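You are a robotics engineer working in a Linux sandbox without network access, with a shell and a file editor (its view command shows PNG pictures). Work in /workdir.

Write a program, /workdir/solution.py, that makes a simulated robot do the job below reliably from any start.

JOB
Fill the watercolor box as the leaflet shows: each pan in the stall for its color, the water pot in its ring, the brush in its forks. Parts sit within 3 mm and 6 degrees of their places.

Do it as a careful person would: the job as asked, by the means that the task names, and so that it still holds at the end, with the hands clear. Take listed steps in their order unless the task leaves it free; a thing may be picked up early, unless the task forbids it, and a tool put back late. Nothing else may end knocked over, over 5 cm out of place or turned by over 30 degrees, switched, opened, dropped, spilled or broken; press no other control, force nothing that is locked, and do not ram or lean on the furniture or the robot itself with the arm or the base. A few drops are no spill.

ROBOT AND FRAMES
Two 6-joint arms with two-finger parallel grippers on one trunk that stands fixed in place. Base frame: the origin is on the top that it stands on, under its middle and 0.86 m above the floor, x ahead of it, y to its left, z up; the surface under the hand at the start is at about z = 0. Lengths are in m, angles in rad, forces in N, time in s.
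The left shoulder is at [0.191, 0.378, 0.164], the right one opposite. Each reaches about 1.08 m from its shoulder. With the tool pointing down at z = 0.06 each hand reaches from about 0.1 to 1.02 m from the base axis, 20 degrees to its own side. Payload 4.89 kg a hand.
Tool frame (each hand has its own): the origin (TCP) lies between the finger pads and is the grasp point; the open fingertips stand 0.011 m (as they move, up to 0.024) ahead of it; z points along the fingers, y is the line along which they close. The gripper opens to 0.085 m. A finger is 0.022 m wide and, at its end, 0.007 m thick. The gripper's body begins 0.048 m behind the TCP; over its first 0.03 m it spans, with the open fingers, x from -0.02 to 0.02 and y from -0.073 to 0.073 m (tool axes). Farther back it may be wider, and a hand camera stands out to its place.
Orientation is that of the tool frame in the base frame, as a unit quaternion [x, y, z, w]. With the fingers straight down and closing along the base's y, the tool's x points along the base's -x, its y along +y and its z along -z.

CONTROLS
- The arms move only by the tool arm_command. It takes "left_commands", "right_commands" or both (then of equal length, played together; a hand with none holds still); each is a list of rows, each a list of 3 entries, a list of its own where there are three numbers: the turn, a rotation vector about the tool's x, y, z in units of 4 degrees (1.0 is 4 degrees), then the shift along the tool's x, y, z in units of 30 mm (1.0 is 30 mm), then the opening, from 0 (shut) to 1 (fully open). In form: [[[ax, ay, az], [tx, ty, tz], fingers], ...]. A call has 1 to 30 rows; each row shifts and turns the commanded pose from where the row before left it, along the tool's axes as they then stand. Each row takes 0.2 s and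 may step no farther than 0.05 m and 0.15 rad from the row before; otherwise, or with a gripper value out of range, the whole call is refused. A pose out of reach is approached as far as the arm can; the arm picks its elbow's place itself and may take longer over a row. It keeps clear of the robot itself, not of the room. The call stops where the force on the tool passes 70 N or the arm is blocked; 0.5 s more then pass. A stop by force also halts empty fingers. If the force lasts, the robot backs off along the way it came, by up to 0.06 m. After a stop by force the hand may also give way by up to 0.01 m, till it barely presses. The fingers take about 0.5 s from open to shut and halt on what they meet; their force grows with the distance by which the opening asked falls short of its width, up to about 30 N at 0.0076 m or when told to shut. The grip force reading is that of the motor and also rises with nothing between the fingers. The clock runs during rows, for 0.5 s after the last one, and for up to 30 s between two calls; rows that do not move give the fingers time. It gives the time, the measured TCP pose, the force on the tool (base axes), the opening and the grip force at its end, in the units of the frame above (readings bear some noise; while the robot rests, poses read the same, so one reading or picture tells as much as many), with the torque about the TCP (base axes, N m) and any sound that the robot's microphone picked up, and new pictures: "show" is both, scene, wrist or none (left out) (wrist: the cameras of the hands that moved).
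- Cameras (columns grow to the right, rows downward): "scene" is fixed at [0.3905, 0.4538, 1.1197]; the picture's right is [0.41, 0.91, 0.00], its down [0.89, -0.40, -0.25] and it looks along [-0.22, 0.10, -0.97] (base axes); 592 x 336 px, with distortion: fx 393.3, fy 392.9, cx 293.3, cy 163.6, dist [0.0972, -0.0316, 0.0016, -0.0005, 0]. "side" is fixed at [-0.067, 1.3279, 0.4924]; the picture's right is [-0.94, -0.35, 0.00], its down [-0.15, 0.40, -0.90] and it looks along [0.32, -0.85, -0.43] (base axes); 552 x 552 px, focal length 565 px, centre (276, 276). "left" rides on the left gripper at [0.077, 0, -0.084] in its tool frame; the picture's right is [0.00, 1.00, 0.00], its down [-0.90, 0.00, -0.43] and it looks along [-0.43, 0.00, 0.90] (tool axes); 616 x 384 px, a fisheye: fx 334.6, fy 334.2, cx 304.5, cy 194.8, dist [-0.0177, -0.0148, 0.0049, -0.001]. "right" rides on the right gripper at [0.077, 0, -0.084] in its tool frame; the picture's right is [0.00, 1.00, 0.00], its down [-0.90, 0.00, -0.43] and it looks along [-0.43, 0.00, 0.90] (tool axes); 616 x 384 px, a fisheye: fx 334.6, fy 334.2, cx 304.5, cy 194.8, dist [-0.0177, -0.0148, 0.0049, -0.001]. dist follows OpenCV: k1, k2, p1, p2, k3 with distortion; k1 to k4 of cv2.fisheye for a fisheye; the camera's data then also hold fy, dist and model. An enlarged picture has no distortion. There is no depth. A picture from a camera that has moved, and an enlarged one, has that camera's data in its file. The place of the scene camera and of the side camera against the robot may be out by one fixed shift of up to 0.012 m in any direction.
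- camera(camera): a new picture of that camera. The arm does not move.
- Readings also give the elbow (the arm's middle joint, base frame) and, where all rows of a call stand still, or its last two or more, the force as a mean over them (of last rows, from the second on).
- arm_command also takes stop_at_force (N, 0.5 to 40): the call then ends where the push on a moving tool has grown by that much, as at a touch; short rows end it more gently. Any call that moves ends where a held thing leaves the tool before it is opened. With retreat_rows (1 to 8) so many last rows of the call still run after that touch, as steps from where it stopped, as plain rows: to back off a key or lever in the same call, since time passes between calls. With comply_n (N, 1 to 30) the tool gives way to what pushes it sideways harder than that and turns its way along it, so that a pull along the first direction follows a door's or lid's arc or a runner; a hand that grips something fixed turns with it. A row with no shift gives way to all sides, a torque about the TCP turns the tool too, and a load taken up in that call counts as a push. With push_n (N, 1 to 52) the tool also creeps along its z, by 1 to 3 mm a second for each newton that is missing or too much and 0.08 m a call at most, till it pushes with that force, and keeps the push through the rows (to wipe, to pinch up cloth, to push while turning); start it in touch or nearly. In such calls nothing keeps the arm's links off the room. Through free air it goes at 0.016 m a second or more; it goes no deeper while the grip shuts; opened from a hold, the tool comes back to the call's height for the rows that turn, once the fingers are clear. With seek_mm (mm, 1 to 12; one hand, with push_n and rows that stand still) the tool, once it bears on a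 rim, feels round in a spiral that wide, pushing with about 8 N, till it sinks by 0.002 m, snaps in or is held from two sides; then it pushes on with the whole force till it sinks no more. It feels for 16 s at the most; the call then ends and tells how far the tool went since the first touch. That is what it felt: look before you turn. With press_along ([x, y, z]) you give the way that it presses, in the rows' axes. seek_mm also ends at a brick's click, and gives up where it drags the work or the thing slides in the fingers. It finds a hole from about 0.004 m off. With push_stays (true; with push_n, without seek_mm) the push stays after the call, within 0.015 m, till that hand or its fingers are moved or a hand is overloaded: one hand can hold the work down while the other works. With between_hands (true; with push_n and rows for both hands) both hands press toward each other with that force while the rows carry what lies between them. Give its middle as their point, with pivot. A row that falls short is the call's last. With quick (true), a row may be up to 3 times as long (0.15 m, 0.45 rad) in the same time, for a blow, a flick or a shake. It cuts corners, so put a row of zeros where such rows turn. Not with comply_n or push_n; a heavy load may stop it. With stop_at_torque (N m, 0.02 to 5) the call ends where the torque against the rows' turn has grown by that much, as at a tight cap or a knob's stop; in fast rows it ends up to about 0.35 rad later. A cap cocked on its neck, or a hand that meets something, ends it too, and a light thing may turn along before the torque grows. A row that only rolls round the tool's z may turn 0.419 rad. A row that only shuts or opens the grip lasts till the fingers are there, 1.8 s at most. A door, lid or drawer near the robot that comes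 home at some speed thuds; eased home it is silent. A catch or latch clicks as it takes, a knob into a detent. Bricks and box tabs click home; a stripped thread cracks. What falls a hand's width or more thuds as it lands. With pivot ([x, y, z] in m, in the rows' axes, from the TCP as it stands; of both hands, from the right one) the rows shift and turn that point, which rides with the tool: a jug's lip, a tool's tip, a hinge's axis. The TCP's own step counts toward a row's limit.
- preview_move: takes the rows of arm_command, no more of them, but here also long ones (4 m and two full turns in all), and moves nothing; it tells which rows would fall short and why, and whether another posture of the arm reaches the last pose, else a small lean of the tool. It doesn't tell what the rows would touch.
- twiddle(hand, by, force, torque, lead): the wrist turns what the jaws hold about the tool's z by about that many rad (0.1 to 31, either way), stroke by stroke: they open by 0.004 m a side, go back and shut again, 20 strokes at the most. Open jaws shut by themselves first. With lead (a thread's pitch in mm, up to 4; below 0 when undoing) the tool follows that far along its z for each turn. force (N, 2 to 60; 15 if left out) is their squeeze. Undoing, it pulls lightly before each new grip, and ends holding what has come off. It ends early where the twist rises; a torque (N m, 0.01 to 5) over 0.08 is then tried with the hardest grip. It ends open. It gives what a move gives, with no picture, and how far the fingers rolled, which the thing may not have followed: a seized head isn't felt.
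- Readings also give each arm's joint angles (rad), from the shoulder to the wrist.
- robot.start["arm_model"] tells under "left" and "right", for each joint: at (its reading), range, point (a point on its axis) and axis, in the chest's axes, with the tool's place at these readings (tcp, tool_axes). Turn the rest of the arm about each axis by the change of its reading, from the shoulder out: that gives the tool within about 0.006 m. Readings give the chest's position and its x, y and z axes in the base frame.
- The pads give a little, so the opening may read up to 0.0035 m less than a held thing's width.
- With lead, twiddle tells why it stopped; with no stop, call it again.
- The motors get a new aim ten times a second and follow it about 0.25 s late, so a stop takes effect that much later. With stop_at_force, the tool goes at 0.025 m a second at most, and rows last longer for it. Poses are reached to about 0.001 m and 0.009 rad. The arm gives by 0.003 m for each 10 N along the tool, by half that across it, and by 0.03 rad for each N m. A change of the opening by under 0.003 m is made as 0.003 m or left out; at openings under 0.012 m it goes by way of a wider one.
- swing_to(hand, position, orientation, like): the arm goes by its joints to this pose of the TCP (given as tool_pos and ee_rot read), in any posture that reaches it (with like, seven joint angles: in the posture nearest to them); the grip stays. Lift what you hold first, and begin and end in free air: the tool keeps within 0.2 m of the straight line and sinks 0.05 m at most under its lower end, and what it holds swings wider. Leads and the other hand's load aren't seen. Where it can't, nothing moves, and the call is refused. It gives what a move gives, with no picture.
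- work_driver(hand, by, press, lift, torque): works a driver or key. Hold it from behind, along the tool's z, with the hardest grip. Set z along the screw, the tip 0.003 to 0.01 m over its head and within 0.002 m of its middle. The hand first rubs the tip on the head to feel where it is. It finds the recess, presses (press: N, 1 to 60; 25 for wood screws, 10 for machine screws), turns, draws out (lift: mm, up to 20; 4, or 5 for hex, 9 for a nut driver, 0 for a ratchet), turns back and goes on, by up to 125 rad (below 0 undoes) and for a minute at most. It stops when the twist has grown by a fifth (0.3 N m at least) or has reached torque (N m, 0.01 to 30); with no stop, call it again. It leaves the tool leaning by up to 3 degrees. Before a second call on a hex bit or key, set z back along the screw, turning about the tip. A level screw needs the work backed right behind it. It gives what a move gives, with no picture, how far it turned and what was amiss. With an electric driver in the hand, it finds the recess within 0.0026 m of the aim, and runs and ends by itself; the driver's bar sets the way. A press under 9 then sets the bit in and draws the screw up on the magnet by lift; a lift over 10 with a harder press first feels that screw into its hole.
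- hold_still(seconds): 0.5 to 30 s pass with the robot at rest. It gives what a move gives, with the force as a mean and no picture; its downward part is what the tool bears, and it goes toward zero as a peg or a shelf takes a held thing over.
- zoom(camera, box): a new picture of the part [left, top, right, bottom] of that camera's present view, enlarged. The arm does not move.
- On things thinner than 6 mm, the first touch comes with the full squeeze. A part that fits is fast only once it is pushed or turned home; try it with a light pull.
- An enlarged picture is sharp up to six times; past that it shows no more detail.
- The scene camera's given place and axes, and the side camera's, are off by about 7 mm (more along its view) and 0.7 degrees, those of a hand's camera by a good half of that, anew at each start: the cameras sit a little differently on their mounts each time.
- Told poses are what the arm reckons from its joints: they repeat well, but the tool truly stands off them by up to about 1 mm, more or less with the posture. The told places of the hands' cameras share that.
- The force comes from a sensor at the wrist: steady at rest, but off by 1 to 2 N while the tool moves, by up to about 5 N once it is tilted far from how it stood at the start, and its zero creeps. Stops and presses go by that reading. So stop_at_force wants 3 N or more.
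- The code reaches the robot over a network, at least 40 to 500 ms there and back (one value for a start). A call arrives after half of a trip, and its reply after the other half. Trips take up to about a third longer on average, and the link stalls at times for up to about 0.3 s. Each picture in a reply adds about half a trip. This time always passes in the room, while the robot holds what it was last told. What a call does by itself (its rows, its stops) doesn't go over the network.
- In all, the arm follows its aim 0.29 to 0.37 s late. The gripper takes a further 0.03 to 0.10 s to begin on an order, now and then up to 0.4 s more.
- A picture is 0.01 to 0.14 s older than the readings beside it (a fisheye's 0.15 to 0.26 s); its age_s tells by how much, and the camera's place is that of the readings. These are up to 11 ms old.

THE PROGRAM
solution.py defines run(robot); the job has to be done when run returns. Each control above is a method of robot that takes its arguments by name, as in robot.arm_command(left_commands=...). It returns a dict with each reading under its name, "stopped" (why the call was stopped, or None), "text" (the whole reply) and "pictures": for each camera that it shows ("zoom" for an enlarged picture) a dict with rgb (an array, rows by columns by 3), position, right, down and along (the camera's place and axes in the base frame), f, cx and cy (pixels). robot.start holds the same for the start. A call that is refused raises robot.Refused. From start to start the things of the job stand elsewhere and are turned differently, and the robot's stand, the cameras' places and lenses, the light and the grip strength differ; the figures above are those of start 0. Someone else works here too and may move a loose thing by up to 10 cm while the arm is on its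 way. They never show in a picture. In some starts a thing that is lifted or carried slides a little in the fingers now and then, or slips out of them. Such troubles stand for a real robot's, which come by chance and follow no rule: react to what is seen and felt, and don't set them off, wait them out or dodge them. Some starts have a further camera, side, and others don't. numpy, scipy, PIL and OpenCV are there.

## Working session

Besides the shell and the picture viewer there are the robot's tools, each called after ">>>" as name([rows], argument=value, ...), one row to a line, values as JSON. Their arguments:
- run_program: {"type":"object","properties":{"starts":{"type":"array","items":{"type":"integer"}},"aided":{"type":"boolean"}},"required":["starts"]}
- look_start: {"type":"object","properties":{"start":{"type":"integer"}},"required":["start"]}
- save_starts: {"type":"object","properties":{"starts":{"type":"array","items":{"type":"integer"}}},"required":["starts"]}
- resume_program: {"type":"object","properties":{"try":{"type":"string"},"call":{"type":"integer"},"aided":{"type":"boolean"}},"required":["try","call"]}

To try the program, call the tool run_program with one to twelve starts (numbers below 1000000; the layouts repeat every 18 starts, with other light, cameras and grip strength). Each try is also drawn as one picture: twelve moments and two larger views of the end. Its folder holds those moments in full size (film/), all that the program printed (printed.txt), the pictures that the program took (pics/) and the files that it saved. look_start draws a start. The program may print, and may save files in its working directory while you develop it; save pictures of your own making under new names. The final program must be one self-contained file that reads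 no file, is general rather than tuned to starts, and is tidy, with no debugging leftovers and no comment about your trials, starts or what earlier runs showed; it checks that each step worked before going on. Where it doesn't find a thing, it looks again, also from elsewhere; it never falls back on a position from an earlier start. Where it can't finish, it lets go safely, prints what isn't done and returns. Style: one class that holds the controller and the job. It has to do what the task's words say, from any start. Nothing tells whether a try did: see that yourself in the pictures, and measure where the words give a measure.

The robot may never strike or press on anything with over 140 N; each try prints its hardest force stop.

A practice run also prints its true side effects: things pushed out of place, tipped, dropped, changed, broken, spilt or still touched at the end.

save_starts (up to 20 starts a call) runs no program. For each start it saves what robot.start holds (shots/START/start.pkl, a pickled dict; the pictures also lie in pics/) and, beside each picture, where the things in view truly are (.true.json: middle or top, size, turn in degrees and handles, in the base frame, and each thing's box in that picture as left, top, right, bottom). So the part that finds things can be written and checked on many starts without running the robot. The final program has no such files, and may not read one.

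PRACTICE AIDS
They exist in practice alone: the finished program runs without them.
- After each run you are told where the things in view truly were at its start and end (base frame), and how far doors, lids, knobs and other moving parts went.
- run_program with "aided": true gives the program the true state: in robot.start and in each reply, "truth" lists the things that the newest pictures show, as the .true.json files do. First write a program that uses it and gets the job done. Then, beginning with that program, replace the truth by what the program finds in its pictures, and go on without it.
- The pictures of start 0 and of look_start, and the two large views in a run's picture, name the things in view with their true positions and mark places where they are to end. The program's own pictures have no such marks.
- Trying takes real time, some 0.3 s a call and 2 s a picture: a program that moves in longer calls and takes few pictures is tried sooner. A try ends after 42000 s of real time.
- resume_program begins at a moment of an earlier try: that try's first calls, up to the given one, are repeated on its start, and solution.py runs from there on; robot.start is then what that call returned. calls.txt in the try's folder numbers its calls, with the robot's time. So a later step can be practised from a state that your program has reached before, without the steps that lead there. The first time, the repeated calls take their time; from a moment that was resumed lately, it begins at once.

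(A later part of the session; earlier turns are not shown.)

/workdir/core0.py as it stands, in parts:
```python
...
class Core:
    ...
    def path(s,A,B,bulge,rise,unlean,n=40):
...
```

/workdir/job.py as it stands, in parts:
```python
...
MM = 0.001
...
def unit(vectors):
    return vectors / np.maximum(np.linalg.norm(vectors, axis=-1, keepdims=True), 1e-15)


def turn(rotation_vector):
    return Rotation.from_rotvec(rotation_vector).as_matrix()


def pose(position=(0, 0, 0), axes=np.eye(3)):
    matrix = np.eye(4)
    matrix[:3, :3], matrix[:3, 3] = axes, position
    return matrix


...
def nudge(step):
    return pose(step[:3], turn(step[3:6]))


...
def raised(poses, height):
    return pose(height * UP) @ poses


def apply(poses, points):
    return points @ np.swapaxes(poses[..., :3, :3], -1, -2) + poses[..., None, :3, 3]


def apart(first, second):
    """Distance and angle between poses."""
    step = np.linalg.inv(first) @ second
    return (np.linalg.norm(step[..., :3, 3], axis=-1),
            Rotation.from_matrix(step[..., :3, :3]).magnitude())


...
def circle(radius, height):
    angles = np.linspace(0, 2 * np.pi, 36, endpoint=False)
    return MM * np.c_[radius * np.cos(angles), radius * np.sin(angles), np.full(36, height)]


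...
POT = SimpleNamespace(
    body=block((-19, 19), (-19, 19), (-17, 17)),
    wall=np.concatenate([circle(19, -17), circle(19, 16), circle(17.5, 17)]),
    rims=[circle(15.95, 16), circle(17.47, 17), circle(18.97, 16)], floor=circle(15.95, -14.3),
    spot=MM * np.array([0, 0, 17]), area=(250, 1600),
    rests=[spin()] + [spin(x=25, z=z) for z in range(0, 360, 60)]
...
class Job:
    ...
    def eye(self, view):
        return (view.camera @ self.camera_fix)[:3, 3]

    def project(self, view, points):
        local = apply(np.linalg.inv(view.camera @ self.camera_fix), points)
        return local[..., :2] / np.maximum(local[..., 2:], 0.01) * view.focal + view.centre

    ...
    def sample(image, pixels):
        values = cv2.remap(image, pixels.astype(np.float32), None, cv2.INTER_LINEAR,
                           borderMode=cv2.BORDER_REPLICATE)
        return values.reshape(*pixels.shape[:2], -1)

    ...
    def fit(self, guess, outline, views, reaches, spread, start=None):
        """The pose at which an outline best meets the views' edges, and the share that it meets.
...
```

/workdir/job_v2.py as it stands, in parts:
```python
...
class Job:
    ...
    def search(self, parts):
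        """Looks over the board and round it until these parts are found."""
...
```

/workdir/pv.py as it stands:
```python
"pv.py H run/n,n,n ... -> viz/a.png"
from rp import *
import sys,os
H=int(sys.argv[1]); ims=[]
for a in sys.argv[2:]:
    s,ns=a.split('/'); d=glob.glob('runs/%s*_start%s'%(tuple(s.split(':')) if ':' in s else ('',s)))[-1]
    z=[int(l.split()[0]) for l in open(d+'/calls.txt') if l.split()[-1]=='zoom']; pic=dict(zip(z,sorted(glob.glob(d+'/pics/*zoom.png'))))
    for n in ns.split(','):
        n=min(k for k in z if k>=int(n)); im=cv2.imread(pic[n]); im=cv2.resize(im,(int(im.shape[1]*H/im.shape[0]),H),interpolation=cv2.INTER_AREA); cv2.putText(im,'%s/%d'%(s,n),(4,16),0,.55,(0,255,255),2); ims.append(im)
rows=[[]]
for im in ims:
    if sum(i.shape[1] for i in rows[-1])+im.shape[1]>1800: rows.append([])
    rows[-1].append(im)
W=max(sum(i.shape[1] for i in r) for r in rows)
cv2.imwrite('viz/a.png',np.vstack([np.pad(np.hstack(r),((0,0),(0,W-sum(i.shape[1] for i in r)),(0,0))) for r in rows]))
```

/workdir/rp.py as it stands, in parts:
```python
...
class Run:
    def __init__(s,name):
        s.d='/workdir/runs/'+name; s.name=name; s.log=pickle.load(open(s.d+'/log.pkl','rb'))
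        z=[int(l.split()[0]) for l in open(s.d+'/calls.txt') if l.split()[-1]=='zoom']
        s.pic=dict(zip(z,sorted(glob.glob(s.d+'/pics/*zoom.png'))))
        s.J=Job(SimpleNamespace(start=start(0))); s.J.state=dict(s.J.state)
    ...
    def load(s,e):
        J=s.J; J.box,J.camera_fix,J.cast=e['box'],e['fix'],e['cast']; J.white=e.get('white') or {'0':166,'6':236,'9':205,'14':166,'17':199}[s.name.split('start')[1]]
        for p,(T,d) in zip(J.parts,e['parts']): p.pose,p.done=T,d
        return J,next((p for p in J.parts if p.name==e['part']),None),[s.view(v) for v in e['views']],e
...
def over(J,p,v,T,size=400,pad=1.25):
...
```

View /workdir/viz/a.png

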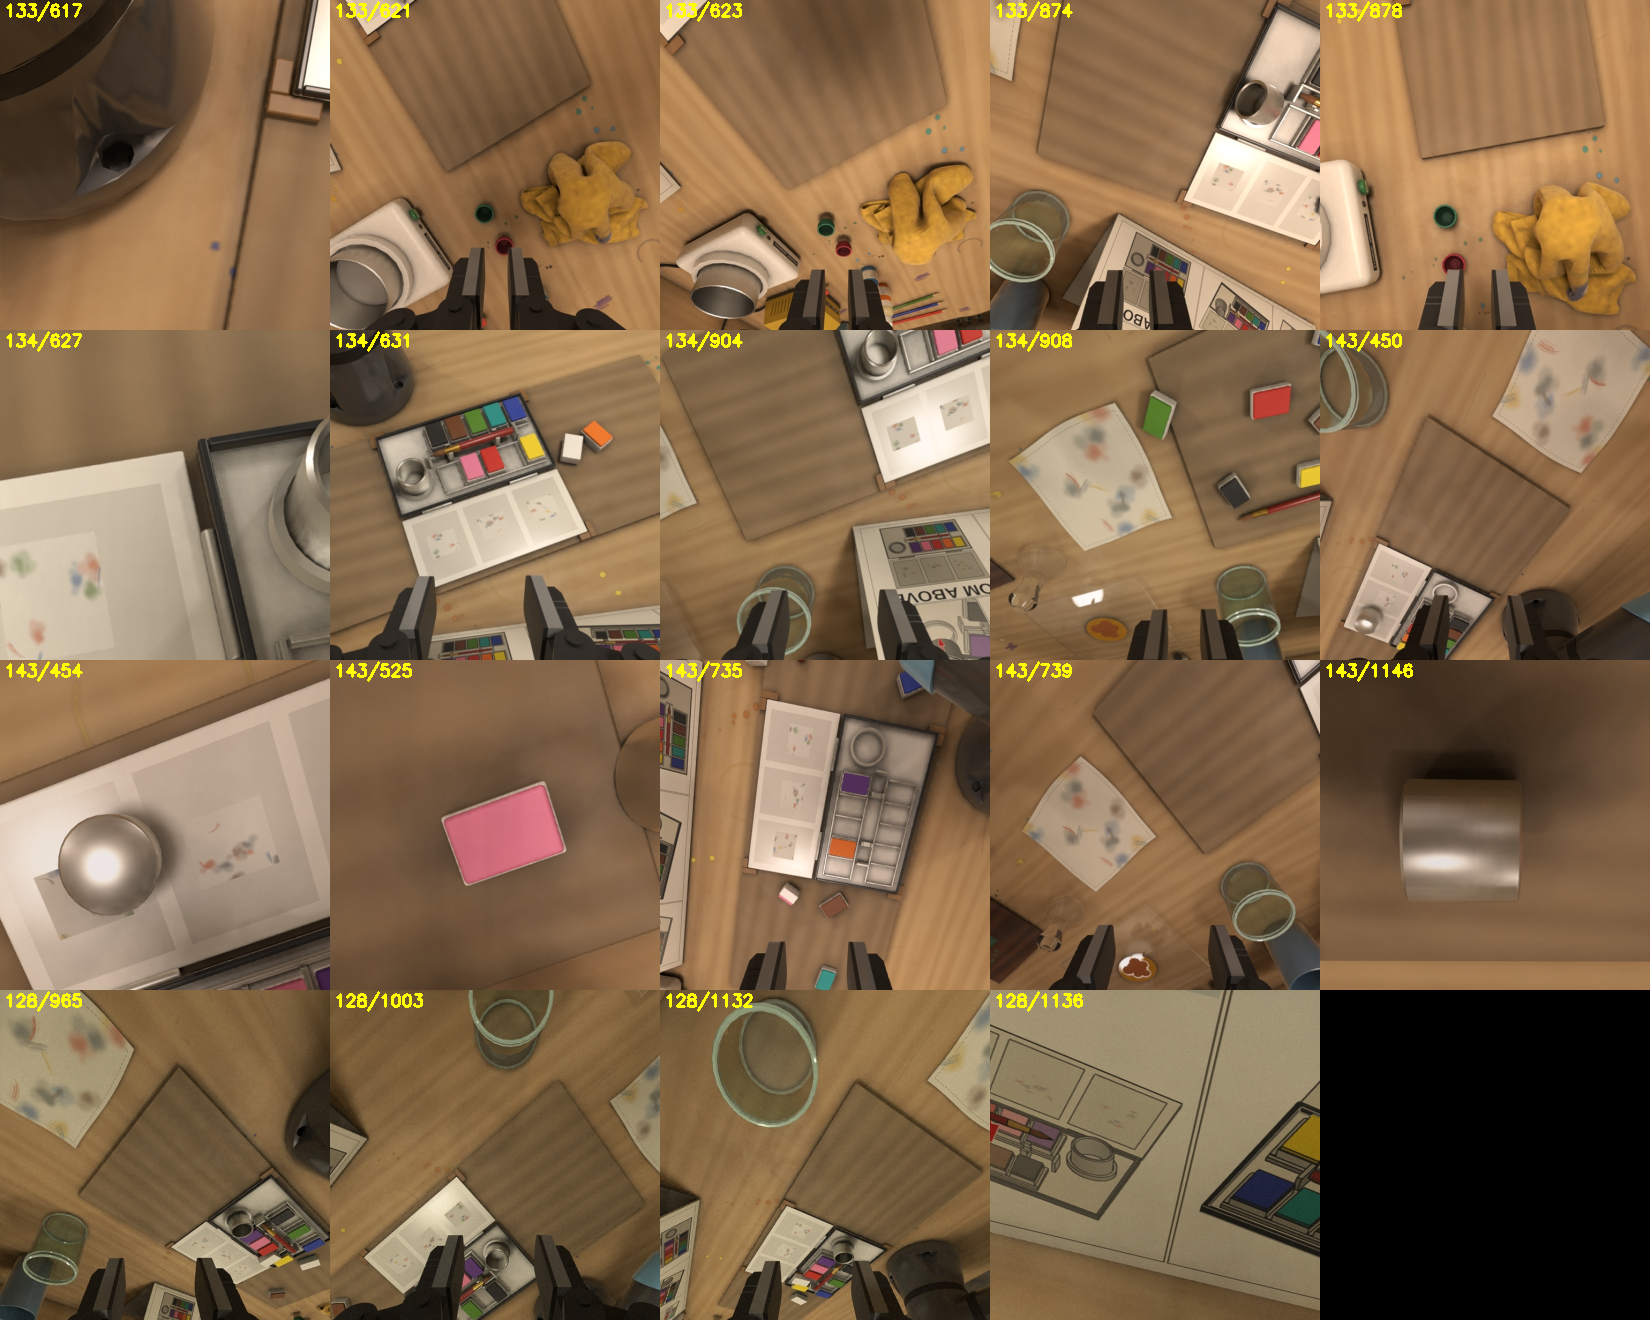

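```bash
cd /workdir && export OMP_NUM_THREADS=1 OPENBLAS_NUM_THREADS=1; ls runs/016_start133/pics | grep zoom.png | sed -n '1,2p;$p'; ls runs/016_start133/pics | grep -c zoom.png; grep -c zoom runs/016_start133/calls.txt; ls runs/017_start205/pics | grep -c zoom.png; grep -c zoom runs/017_start205/calls.txt;  ls runs/016_start133/pics | grep zoom.png | awk -F_ '{print $1+0}' | sort -n | awk 'NR>1&&$1!=p+1{print p,$1}{p=$1}' | head
python - <<'E'
import glob,re
for f in sorted(glob.glob('runs/01[357]_*/dev.txt')):
    L=open(f).read().split('\n')
    for i,l in enumerate(L):
        if "isn't where it was" in l:
            a=re.search(r'\[\d+\] ([\d.]+) (\[[^\]]*\])',L[i-1])
            m=next((x for x in L[i:] if ('MEASURE' in x and float(x.split('] ')[2].split()[0])>.7) or 'fit level' in x),'')
            print(f[5:17],a and a.groups(),m[-46:] if 'MEASURE' in m else m[20:70])
E
```

```text
004_zoom.png
006_zoom.png
996_zoom.png
882
882
344
344
4 6
6 9
9 11
11 15
15 18
18 20
20 23
23 26
26 28
28 31
015_start105 ('0.10', '[413.  702.9  11.3]') l [51, 53] 0.95 [261.3 490.8  20.2] [-0.1  0.1  0.
015_start111 ('0.00', '[413.9 839.8   8. ]') el [189, 191] 0.97 [371.3 867.6   8.1] [ 0.   0.  
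015_start113 ('0.00', '[256.8 687.8  15.3]') el [206, 208] 0.98 [356.1 681.   15.9] [-0.   0.1 
017_start202 ('0.00', '[143.4 837.1   7.6]')  pan [42, 44] 0.99 [ 71.7 818.3   7.4] up 1.00
017_start205 ('0.00', '[487.6 434.4  29.1]') an [303, 305] 0.99 [244.8 761.9  15.6] up 1.00
017_start209 ('0.00', '[179.3 676.5  16. ]')  pan [63, 65] 1.00 [265.6 687.8  15.8] up 1.00
```

```bash
cd /workdir && export OMP_NUM_THREADS=1 OPENBLAS_NUM_THREADS=1; sed -i "s|sorted(glob.glob(s.d+'/pics/\*zoom.png'))|sorted(glob.glob(s.d+'/pics/*zoom.png'),key=lambda f:int(f.split('/')[-1].split('_')[0]))|" rp.py; sed -i "s|sorted(glob.glob(d+'/pics/\*zoom.png'))|sorted(glob.glob(d+'/pics/*zoom.png'),key=lambda f:int(f.split('/')[-1].split('_')[0]))|" pv.py
python pv.py 300 133/614,618,620,622 134/624,628,797,811,815 143/447,451,453,522,526,1143 128/962,966,1000,1004,1129,1133 143/732,736 134/901
```

```text
(no output)
```

View /workdir/viz/a.png

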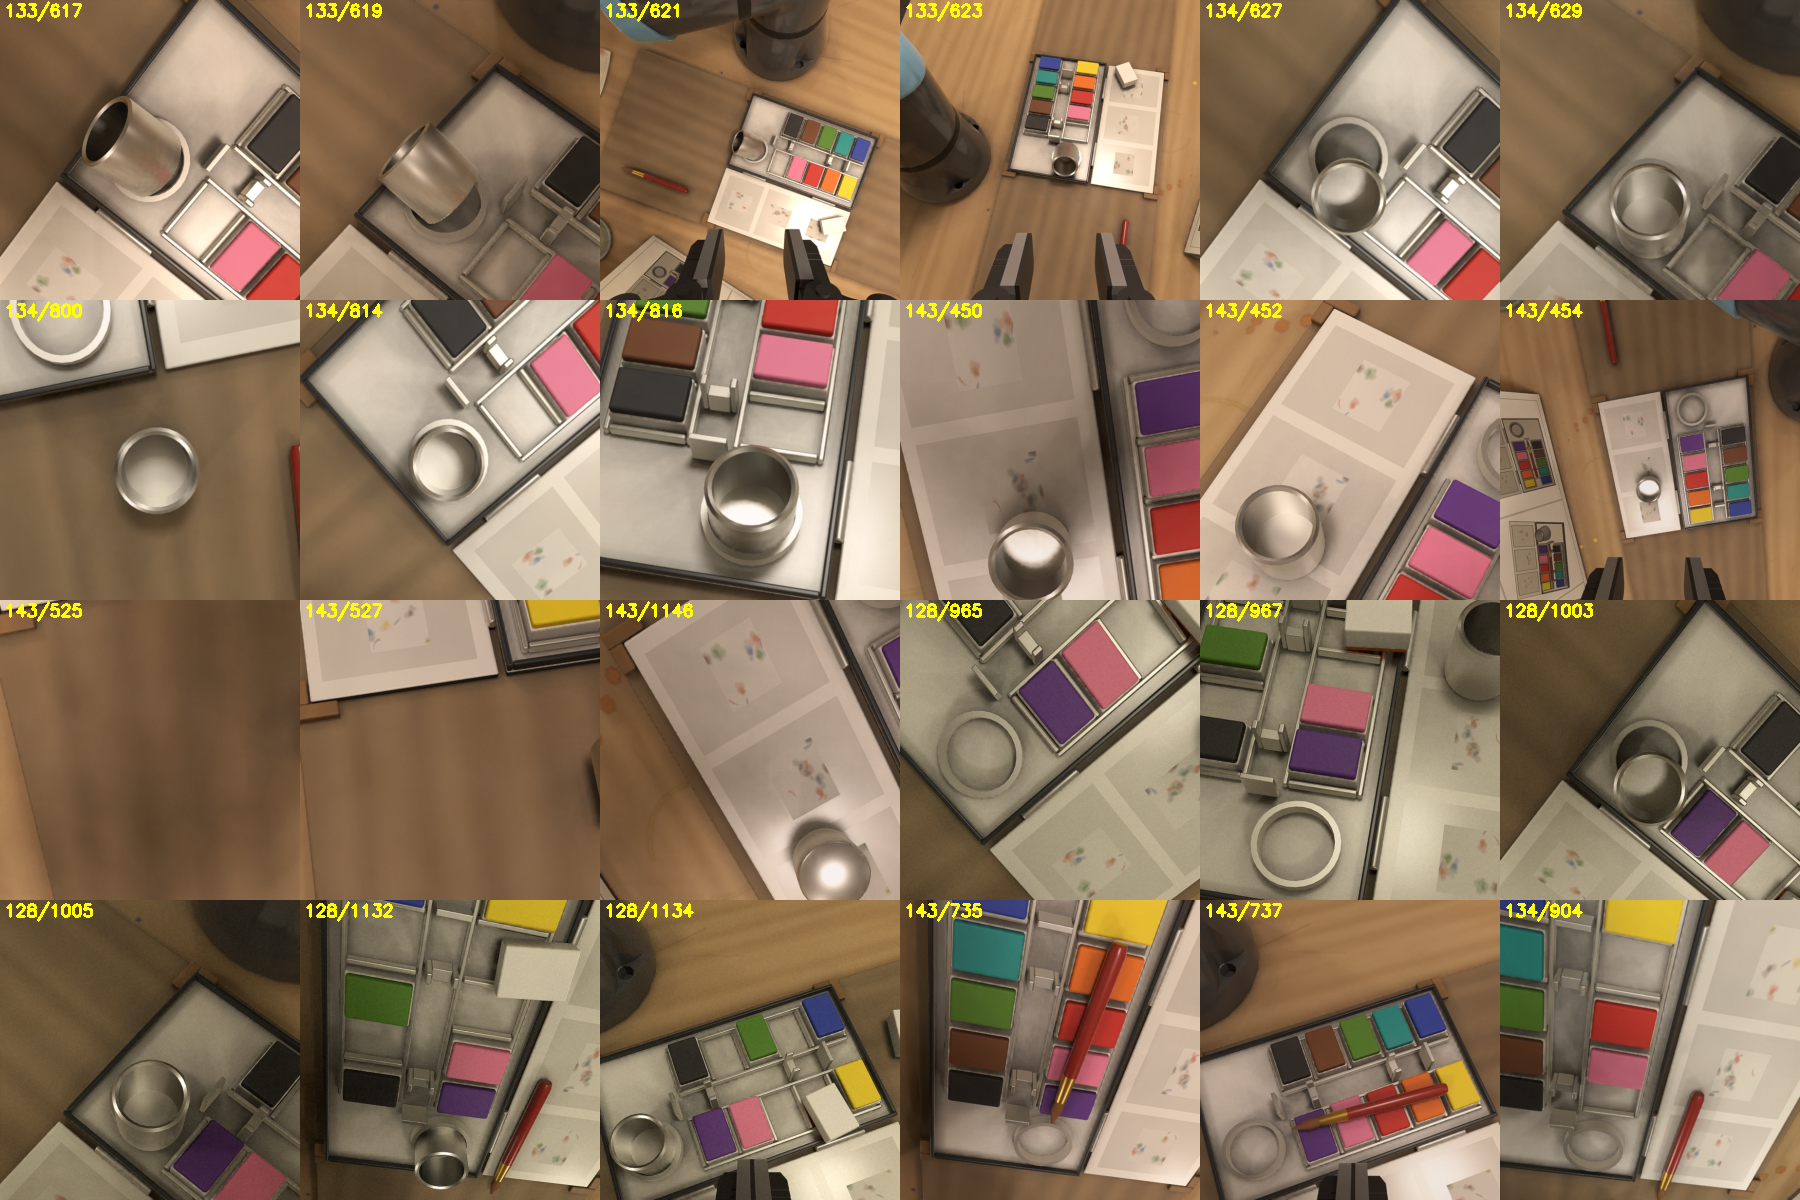

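```bash
cd /workdir && export OMP_NUM_THREADS=1 OPENBLAS_NUM_THREADS=1; cat bench.py | head -50; cat > potset.py <<'E'
"collect close pot view pairs"
from rp import *
import os
out=[]
for d in sorted(glob.glob('runs/01[5678]_start*')):
    R=Run(os.path.basename(d)); k=0
    for i,e in enumerate(R.log):
        if e['part']=='water pot' and e['tag']=='measure' and e['views'] and e['res'][0] is not None and e['res'][1]>.5: out.append((R.name,i,e['n'],round(e['res'][1],2)))
print(len(out)); pickle.dump(out,open('potset.pkl','wb'))
print([o for o in out if o[3]<.82])
E
python potset.py
```

```text
"""re-fit logged views. kinds: box (post-place), hand, board"""
from rp import *
import sys,os
from multiprocessing import Pool
def tilt(T): return np.degrees(np.arccos(np.clip(abs(T[2,2]),0,1)))
def work(name):
    R=Run(name); out=[]; seen=set()
    for e in R.log:
        key=(e['n'],e['tag'])
        if e['part'] is None or key in seen or e['tag'] not in('<genexpr>','measure_hold','refit','measure'): continue
        seen.add(key)
        if not any(k in e['part'] for k in WHAT): continue
        J,p,vs,e=R.load(e); p.pose=e['guess']
        if e['tag']=='measure_hold':
            if 'hand' not in MODE: continue
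            T=vs[0].camera@np.linalg.inv(CAMERA); jaws=np.abs((np.linalg.inv(T)@p.pose)[1,:3])
            a=J.fit_part(p,p.pose,vs,REACHES,np.r_[0.003-0.0025*jaws,0.012+0.005*jaws])
            b=J.fit_part(p,p.pose,vs,REACHES,np.r_[0.004-0.0035*jaws,0.012+0.15*jaws])
            f=lambda X:np.r_[T[:3,:3].T@d6(p.pose,X)[:3],T[:3,:3].T@d6(p.pose,X)[3:]].round(1)
            out.append(('hand',name[-3:],e['n'],p.name[:6],a[1],f(a[0]),b[1],f(b[0])))
        elif e['res'][1]>.4:
            near=apart(J.box@p.seat,p.pose)[0]<.01
            if ('box' if near else 'board') not in MODE: continue
            rs=[J.fit_part(p,p.pose,vs,r) for r in(REACHES,REACHES[3:])]
            T,s=best(rs); S=np.linalg.inv(J.box@p.seat)@T
            if near: out.append(('box',name[-3:],e['n'],p.name[:6],s,np.r_[S[:3,3]*1000,np.degrees(S[::2,1] if 'brush' in WHAT else S[:2,2])].round(1),np.degrees(np.arccos(S[1,1])) if 'brush' in WHAT else tilt(T),np.round([r[1] for r in rs],2)))
            else: out.append(('board',name[-3:],e['n'],p.name[:6],s,np.r_[T[2,3]*1000,np.degrees(T[:2,2])].round(1),tilt(T),np.round([r[1] for r in rs],2)))
    return out
MODE=sys.argv[1].split(','); WHAT=sys.argv[2].split(',')
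if __name__=='__main__':
    names=[os.path.basename(d) for g in (sys.argv[3:] or ['015']) for d in sorted(glob.glob('runs/%s_*'%g))]
    O=sum(Pool(2).map(work,names),[])
    q=lambda x:np.quantile(x,[0,.05,.5,.9,.97,1]).round(2)
    B=[o for o in O if o[0]=='box']
    if B:
        print('box',len(B),'score',q([o[4] for o in B]),'tilt',q([o[6] for o in B]),'z',q([o[5][2] for o in B]))
        for o in sorted(B,key=lambda o:-o[6])[:7]: print('  ',*o[1:4],'%.2f'%o[4],o[5],o[7])
    B=[o for o in O if o[0]=='board' and abs(o[5][0]-{'pan':16,'pot':25,'brush':13}[WHAT[0]])<1.1]
    if B: print('board',len(B),'score',q([o[4] for o in B]),'tilt',q([o[6] for o in B]))
    B=[o for o in O if o[0]=='hand']
    if B:
        print('hand',len(B),'score',q([o[4] for o in B]),'gain',q([o[6]-o[4] for o in B]),'rot',q([abs(o[7][4]) for o in B]))
        print('   x',q([o[5][0] for o in B]),'z',q([o[5][2] for o in B]))
        for o in sorted(B,key=lambda o:-abs(o[7][4]))[:7]: print('  ',*o[1:4],'%.2f'%o[4],o[5][:3],'%.2f'%o[6],o[7])
95
[('016_start128', 326, 991, np.float64(0.73)), ('016_start128', 342, 1037, np.float64(0.52)), ('016_start128', 351, 1061, np.float64(0.54)), ('016_start128', 354, 1071, np.float64(0.53)), ('016_start128', 357, 1079, np.float64(0.51)), ('016_start134', 248, 788, np.float64(0.71)), ('016_start134', 258, 824, np.float64(0.61)), ('016_start134', 407, 1303, np.float64(0.59)), ('016_start143', 151, 460, np.float64(0.68)), ('016_start143', 185, 563, np.float64(0.67)), ('016_start143', 189, 570, np.float64(0.67)), ('016_start143', 213, 637, np.float64(0.68)), ('016_start143', 219, 657, np.float64(0.66)), ('016_start143', 235, 700, np.float64(0.71)), ('016_start143', 241, 716, np.float64(0.69)), ('016_start143', 315, 956, np.float64(0.62)), ('016_start143', 340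, 1027, np.float64(0.69)), ('016_start143', 363, 1094, np.float64(0.68)), ('016_start143', 378, 1134, np.float64(0.66)), ('016_start143', 394, 1188, np.float64(0.66)), ('016_start143', 424, 1272, np.float64(0.61)), ('016_start143', 439, 1317, np.float64(0.52)), ('016_start143', 529, 1616, np.float64(0.54)), ('016_start143', 559, 1700, np.float64(0.62)), ('016_start143', 582, 1764, np.float64(0.64)), ('016_start143', 585, 1772, np.float64(0.64)), ('016_start143', 588, 1780, np.float64(0.64)), ('016_start143', 597, 1809, np.float64(0.56)), ('016_start143', 605, 1836, np.float64(0.64)), ('016_start143', 618, 1872, np.float64(0.51)), ('016_start143', 622, 1884, np.float64(0.65)), ('016_start143', 627, 1901, np.float64(0.59)), ('017_start209', 103, 256, np.float64(0.78)), ('017_start209', 109, 273, np.float64(0.56)), ('018_start11', 49, 100, np.float64(0.68)), ('018_start11', 64, 144, np.float64(0.51)), ('018_start3', 48, 99, np.float64(0.8)), ('018_start3', 58, 134, np.float64(0.76))]
```

```bash
cd /workdir && export OMP_NUM_THREADS=1 OPENBLAS_NUM_THREADS=1; cat > rim.py <<'E'
from rp import *
import os,sys,time
from multiprocessing import Pool
def match_rim(self, guess, views, spread, N=1500, shares=(1,.5,.25,.12,.06), g0=.03, keep=30):
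    rng, top = np.random.default_rng(0), guess @ pose(POT.spot)
    rim = np.concatenate([c[::2] for c in POT.rims]) - POT.spot
    fields=[]
    for view in views:
        down, right = np.gradient(np.log(view.rgb.mean(2) + 8))
        scale = view.focal / np.linalg.norm(self.eye(view) - top[:3, 3])
        squared = right ** 2 + down ** 2
        fields.append((np.dstack([right ** 2 - down ** 2, 2 * right * down]) / (squared + g0 ** 2)[..., None], scale))
    steps = np.zeros((1, 6))
    for share in shares:
        steps = steps[rng.integers(len(steps), size=N)] + rng.normal(0, share * np.array(spread), (N, 6))
        rims = apply(top, rim @ turn(-steps[:, 3:]) + steps[:, None, :3])
        support = 0
        for view, (field, scale) in zip(views, fields):
            pixels = self.project(view, rims)
            x, y = np.moveaxis(unit(pixels - pixels.mean(1, keepdims=True)), 2, 0)
            f = self.sample(cv2.GaussianBlur(field, (0, 0), share * spread[0] * scale / 4), pixels)
            support = support + (f[..., 0] * (x * x - y * y) + f[..., 1] * 2 * x * y).mean(1)
        order=np.argsort(-support)[:keep]; steps = steps[order]
    return top @ nudge(steps[0]) @ pose(-POT.spot), support[order[0]]/len(views)
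KW=eval(sys.argv[1]) if len(sys.argv)>1 and __name__=='__main__' else {}
def work(o):
    R=Run(o[0]); J,p,vs,e=R.load(R.log[o[1]]); T=e['res'][0]
    if T[2,2]<.8: return None
    rng=np.random.default_rng(1); out=[]; t=time.time()
    outline=functools.partial(J.part_outline,p); sp=(0.003,0.003,0.003,0.2,0.2,0.2)
    for k in range(4):
        g=e['guess'] if k==0 and apart(e['guess'],T)[0]<.01 else T@nudge(rng.normal(0,[.002]*3+[.1]*3))
        W,s=match_rim(J,g,vs,(.004,.004,.004,.15,.15,0),**KW)
        W2,s2=J.fit(g,outline,vs,(1.1,.7,.5),sp,W); out.append((s,s2,W2[2,3]*1000,np.degrees(np.arccos(W2[2,2]))))
    return o,np.array(out),time.time()-t
if __name__=='__main__':
    S=[o for o in pickle.load(open('potset.pkl','rb')) if o[3]>.55]
    S=[o for o in S if o[3]<.82 and '143' not in o[0]]+[o for o in S if o[3]>=.82][::3]
    O=[r for r in Pool(2).map(work,S) if r]
    for o,a,t in O:
        if o[3]<.82 or a[:,1].min()<.8: print(o[0][-3:],o[2],o[3],a[:,0],a[:,1],a[:,2].round(1),a[:,3].round())
    A=np.array([a for o,a,t in O]); print(len(O),'good share',(A[:,:,1]>A[:,:,1].max(1,keepdims=True)-.06).mean(),'vs old',np.mean([a[:,1].mean()-o[3] for o,a,t in O]),'t',np.mean([r[2] for r in O])/4)
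E
python rim.py
```

```text
128 991 0.73 [0.74 0.71 0.64 0.73] [0.91 0.93 0.86 0.92] [29.3 29.3 29.3 29.3] [0. 0. 1. 0.]
209 256 0.78 [0.58 0.58 0.58 0.59] [0.71 0.7  0.72 0.7 ] [25.8 25.9 24.9 25. ] [6. 5. 6. 7.]
209 273 0.56 [0.67 0.68 0.69 0.67] [0.91 0.9  0.92 0.91] [33.3 33.3 33.3 33.3] [13. 13. 14. 14.]
t11 100 0.68 [0.72 0.72 0.71 0.72] [0.95 0.95 0.95 0.93] [30.  30.  30.  30.1] [1. 1. 1. 1.]
rt3 99 0.8 [0.76 0.76 0.77 0.76] [0.95 0.96 0.96 0.94] [29.4 29.4 29.4 29.4] [0. 0. 0. 0.]
rt3 134 0.76 [0.77 0.79 0.79 0.76] [0.93 0.94 0.94 0.93] [29.7 29.7 29.7 29.7] [0. 0. 0. 0.]
t11 152 0.85 [0.65 0.66 0.66 0.67] [0.78 0.78 0.8  0.82] [30.3 30.2 30.3 30.3] [1. 1. 1. 1.]
rt3 30 0.87 [0.7  0.71 0.7  0.7 ] [0.87 0.87 0.86 0.8 ] [25.9 25.9 25.9 26. ] [0. 0. 0. 1.]
25 good share 0.98 vs old 0.0404228013314593 t 0.25359760284423827
```

```bash
cd /workdir && export OMP_NUM_THREADS=1 OPENBLAS_NUM_THREADS=1; cat > rim2.py <<'E'
from rim import *
ims=[]
for name,n in (('017_start209',256),('016_start133',619),('016_start133',623),('016_start134',629),('016_start134',816),('016_start128',1005),('016_start143',452),('016_start143',456)):
    R=Run(name); e=next(e for e in R.log if e['n']==n and e['part']=='water pot' and e['views']); J,p,vs,e=R.load(e)
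    g=raised(J.box@p.seat,.004) if '143' not in name and '209' not in name else pose((.33,.52,.03)) if '143' in name else e['res'][0]
    t=time.time(); W,s=match_rim(J,g,vs,(.012,.012,.005,.3,.3,0) if '209' not in name else (.004,.004,.004,.15,.15,0),N=3000,shares=(1,.5,.25,.12,.06,.03))
    W2,s2=J.fit(W,functools.partial(J.part_outline,p),vs,(1.1,.7,.5),(0.003,0.003,0.003,0.2,0.2,0.2))
    print(name,n,'%.2f %.2f'%(s,s2),W2[:3,3]*1000,round(np.degrees(np.arccos(W2[2,2]))),'%.1fs'%(time.time()-t))
    ims+=[over(J,p,v,W2,300,1.0) for v in vs]
while len(ims)%6: ims.append(ims[0]*0)
cv2.imwrite('viz/a.png',np.vstack([np.hstack(ims[i:i+6]) for i in range(0,len(ims),6)])[...,::-1])
E
python rim2.py
```

```text
017_start209 256 0.59 0.70 [388.77 705.12  25.86] 6 0.4s
016_start133 619 0.23 0.32 [256.6  438.99  31.61] 24 0.4s
016_start133 623 0.52 0.39 [257.6  419.18  22.  ] 17 0.3s
016_start134 629 0.68 0.87 [269.33 457.46  37.94] 0 0.3s
016_start134 816 0.70 0.92 [256.1  444.49  30.06] 1 0.3s
016_start128 1005 0.73 0.90 [262.71 454.43  37.48] 0 0.3s
016_start143 452 0.67 0.89 [337.23 547.62  29.92] 0 0.3s
016_start143 456 0.66 0.43 [338.54 532.37  26.19] 45 0.4s
```

View /workdir/viz/a.png

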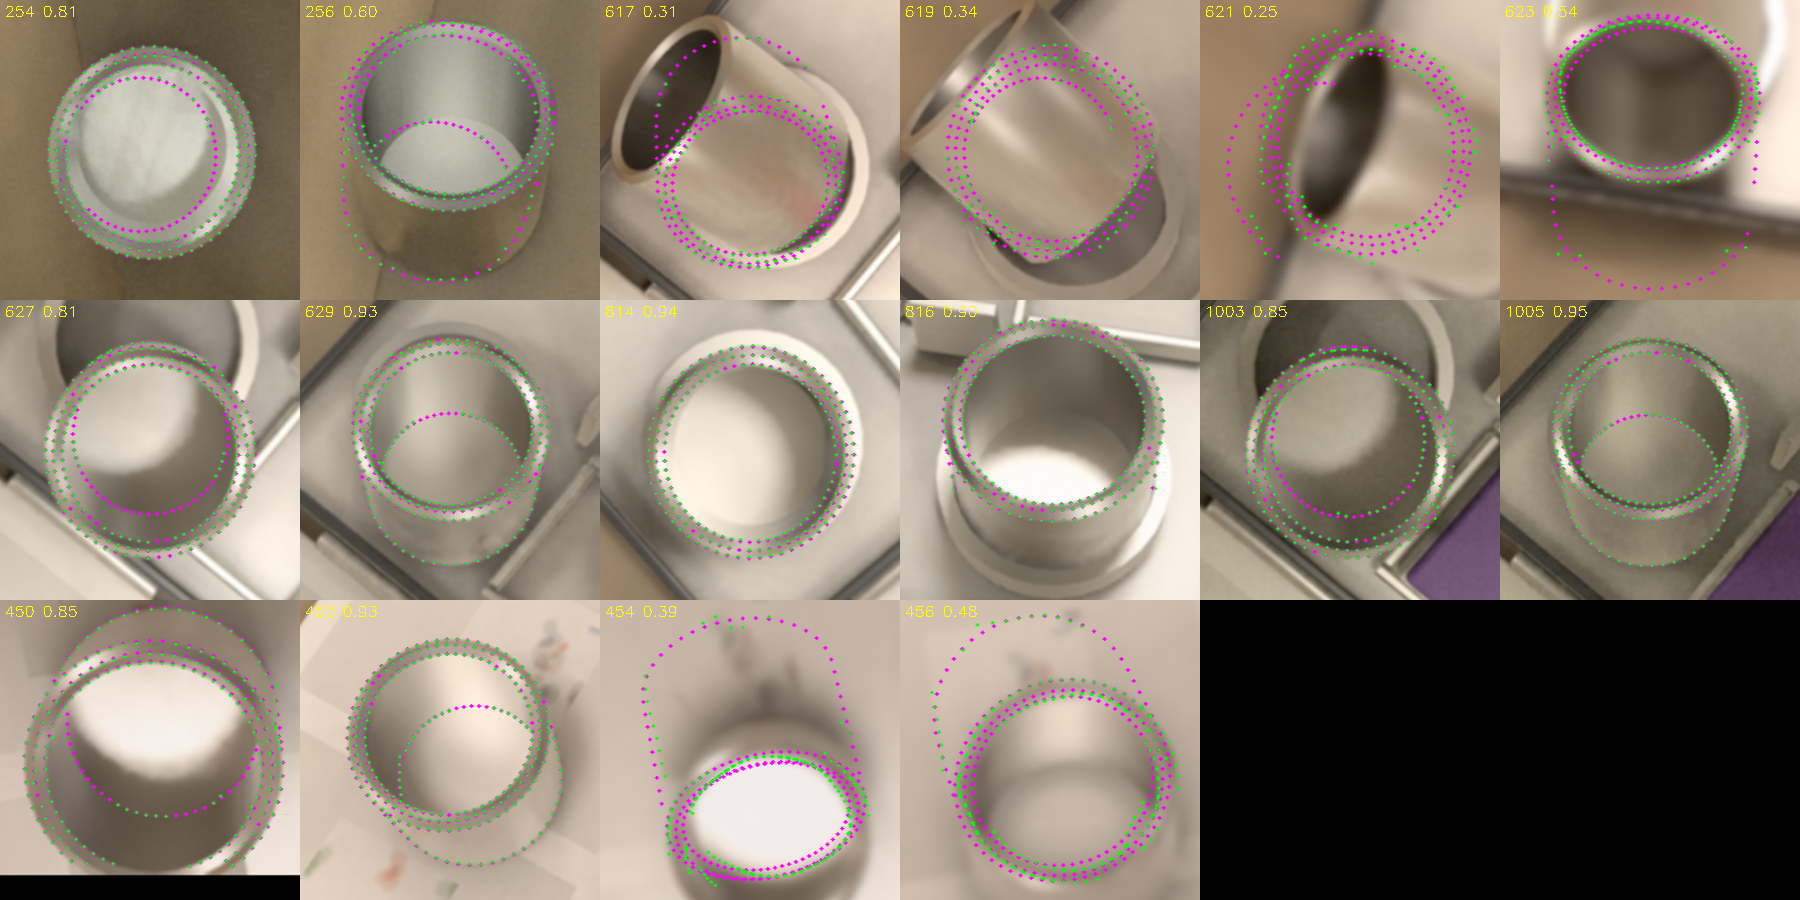

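```bash
cd /workdir && export OMP_NUM_THREADS=1 OPENBLAS_NUM_THREADS=1; cat > rim3.py <<'E'
from rim import *
ims=[]
for name,n in (('016_start133',623),('016_start143',456),('016_start128',971),('016_start134',633),('016_start143',1152),('017_start209',24)):
    R=Run(name); e=next(e for e in R.log if e['n']>=n-2 and e['part']=='water pot' and e['views'] and e['tag']=='detect'); J,p,vs,e=R.load(e)
    for v in vs:
        scale=v.focal/J.eye(v)[2]*MM
        g=np.uint8(np.clip(v.rgb.mean(2)*200/J.white,0,255))
        c=cv2.HoughCircles(g,cv2.HOUGH_GRADIENT,1,20*scale,param1=60,param2=12,minRadius=int(13*scale),maxRadius=int(22*scale))
        im=v.rgb.clip(0,255).astype('uint8').copy()
        for k,(x,y,r) in enumerate([] if c is None else c[0][:5]):
            cv2.circle(im,(int(x),int(y)),int(r),(0,255,0),1); cv2.putText(im,str(k),(int(x),int(y)),0,.7,(255,0,255),2)
        ims.append(cv2.resize(im,(450,420),interpolation=cv2.INTER_AREA)); print(name,v.n,v.rgb.shape,round(scale,2))
cv2.imwrite('viz/a.png',np.vstack([np.hstack(ims[i:i+4]) for i in range(0,len(ims),4)])[...,::-1])
E
python rim3.py | head -4
```

```text
016_start133 621 (616, 616, 3) 1.22
016_start133 623 (616, 616, 3) 1.39
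016_start143 454 (616, 616, 3) 1.24
016_start143 456 (616, 616, 3) 1.39
```

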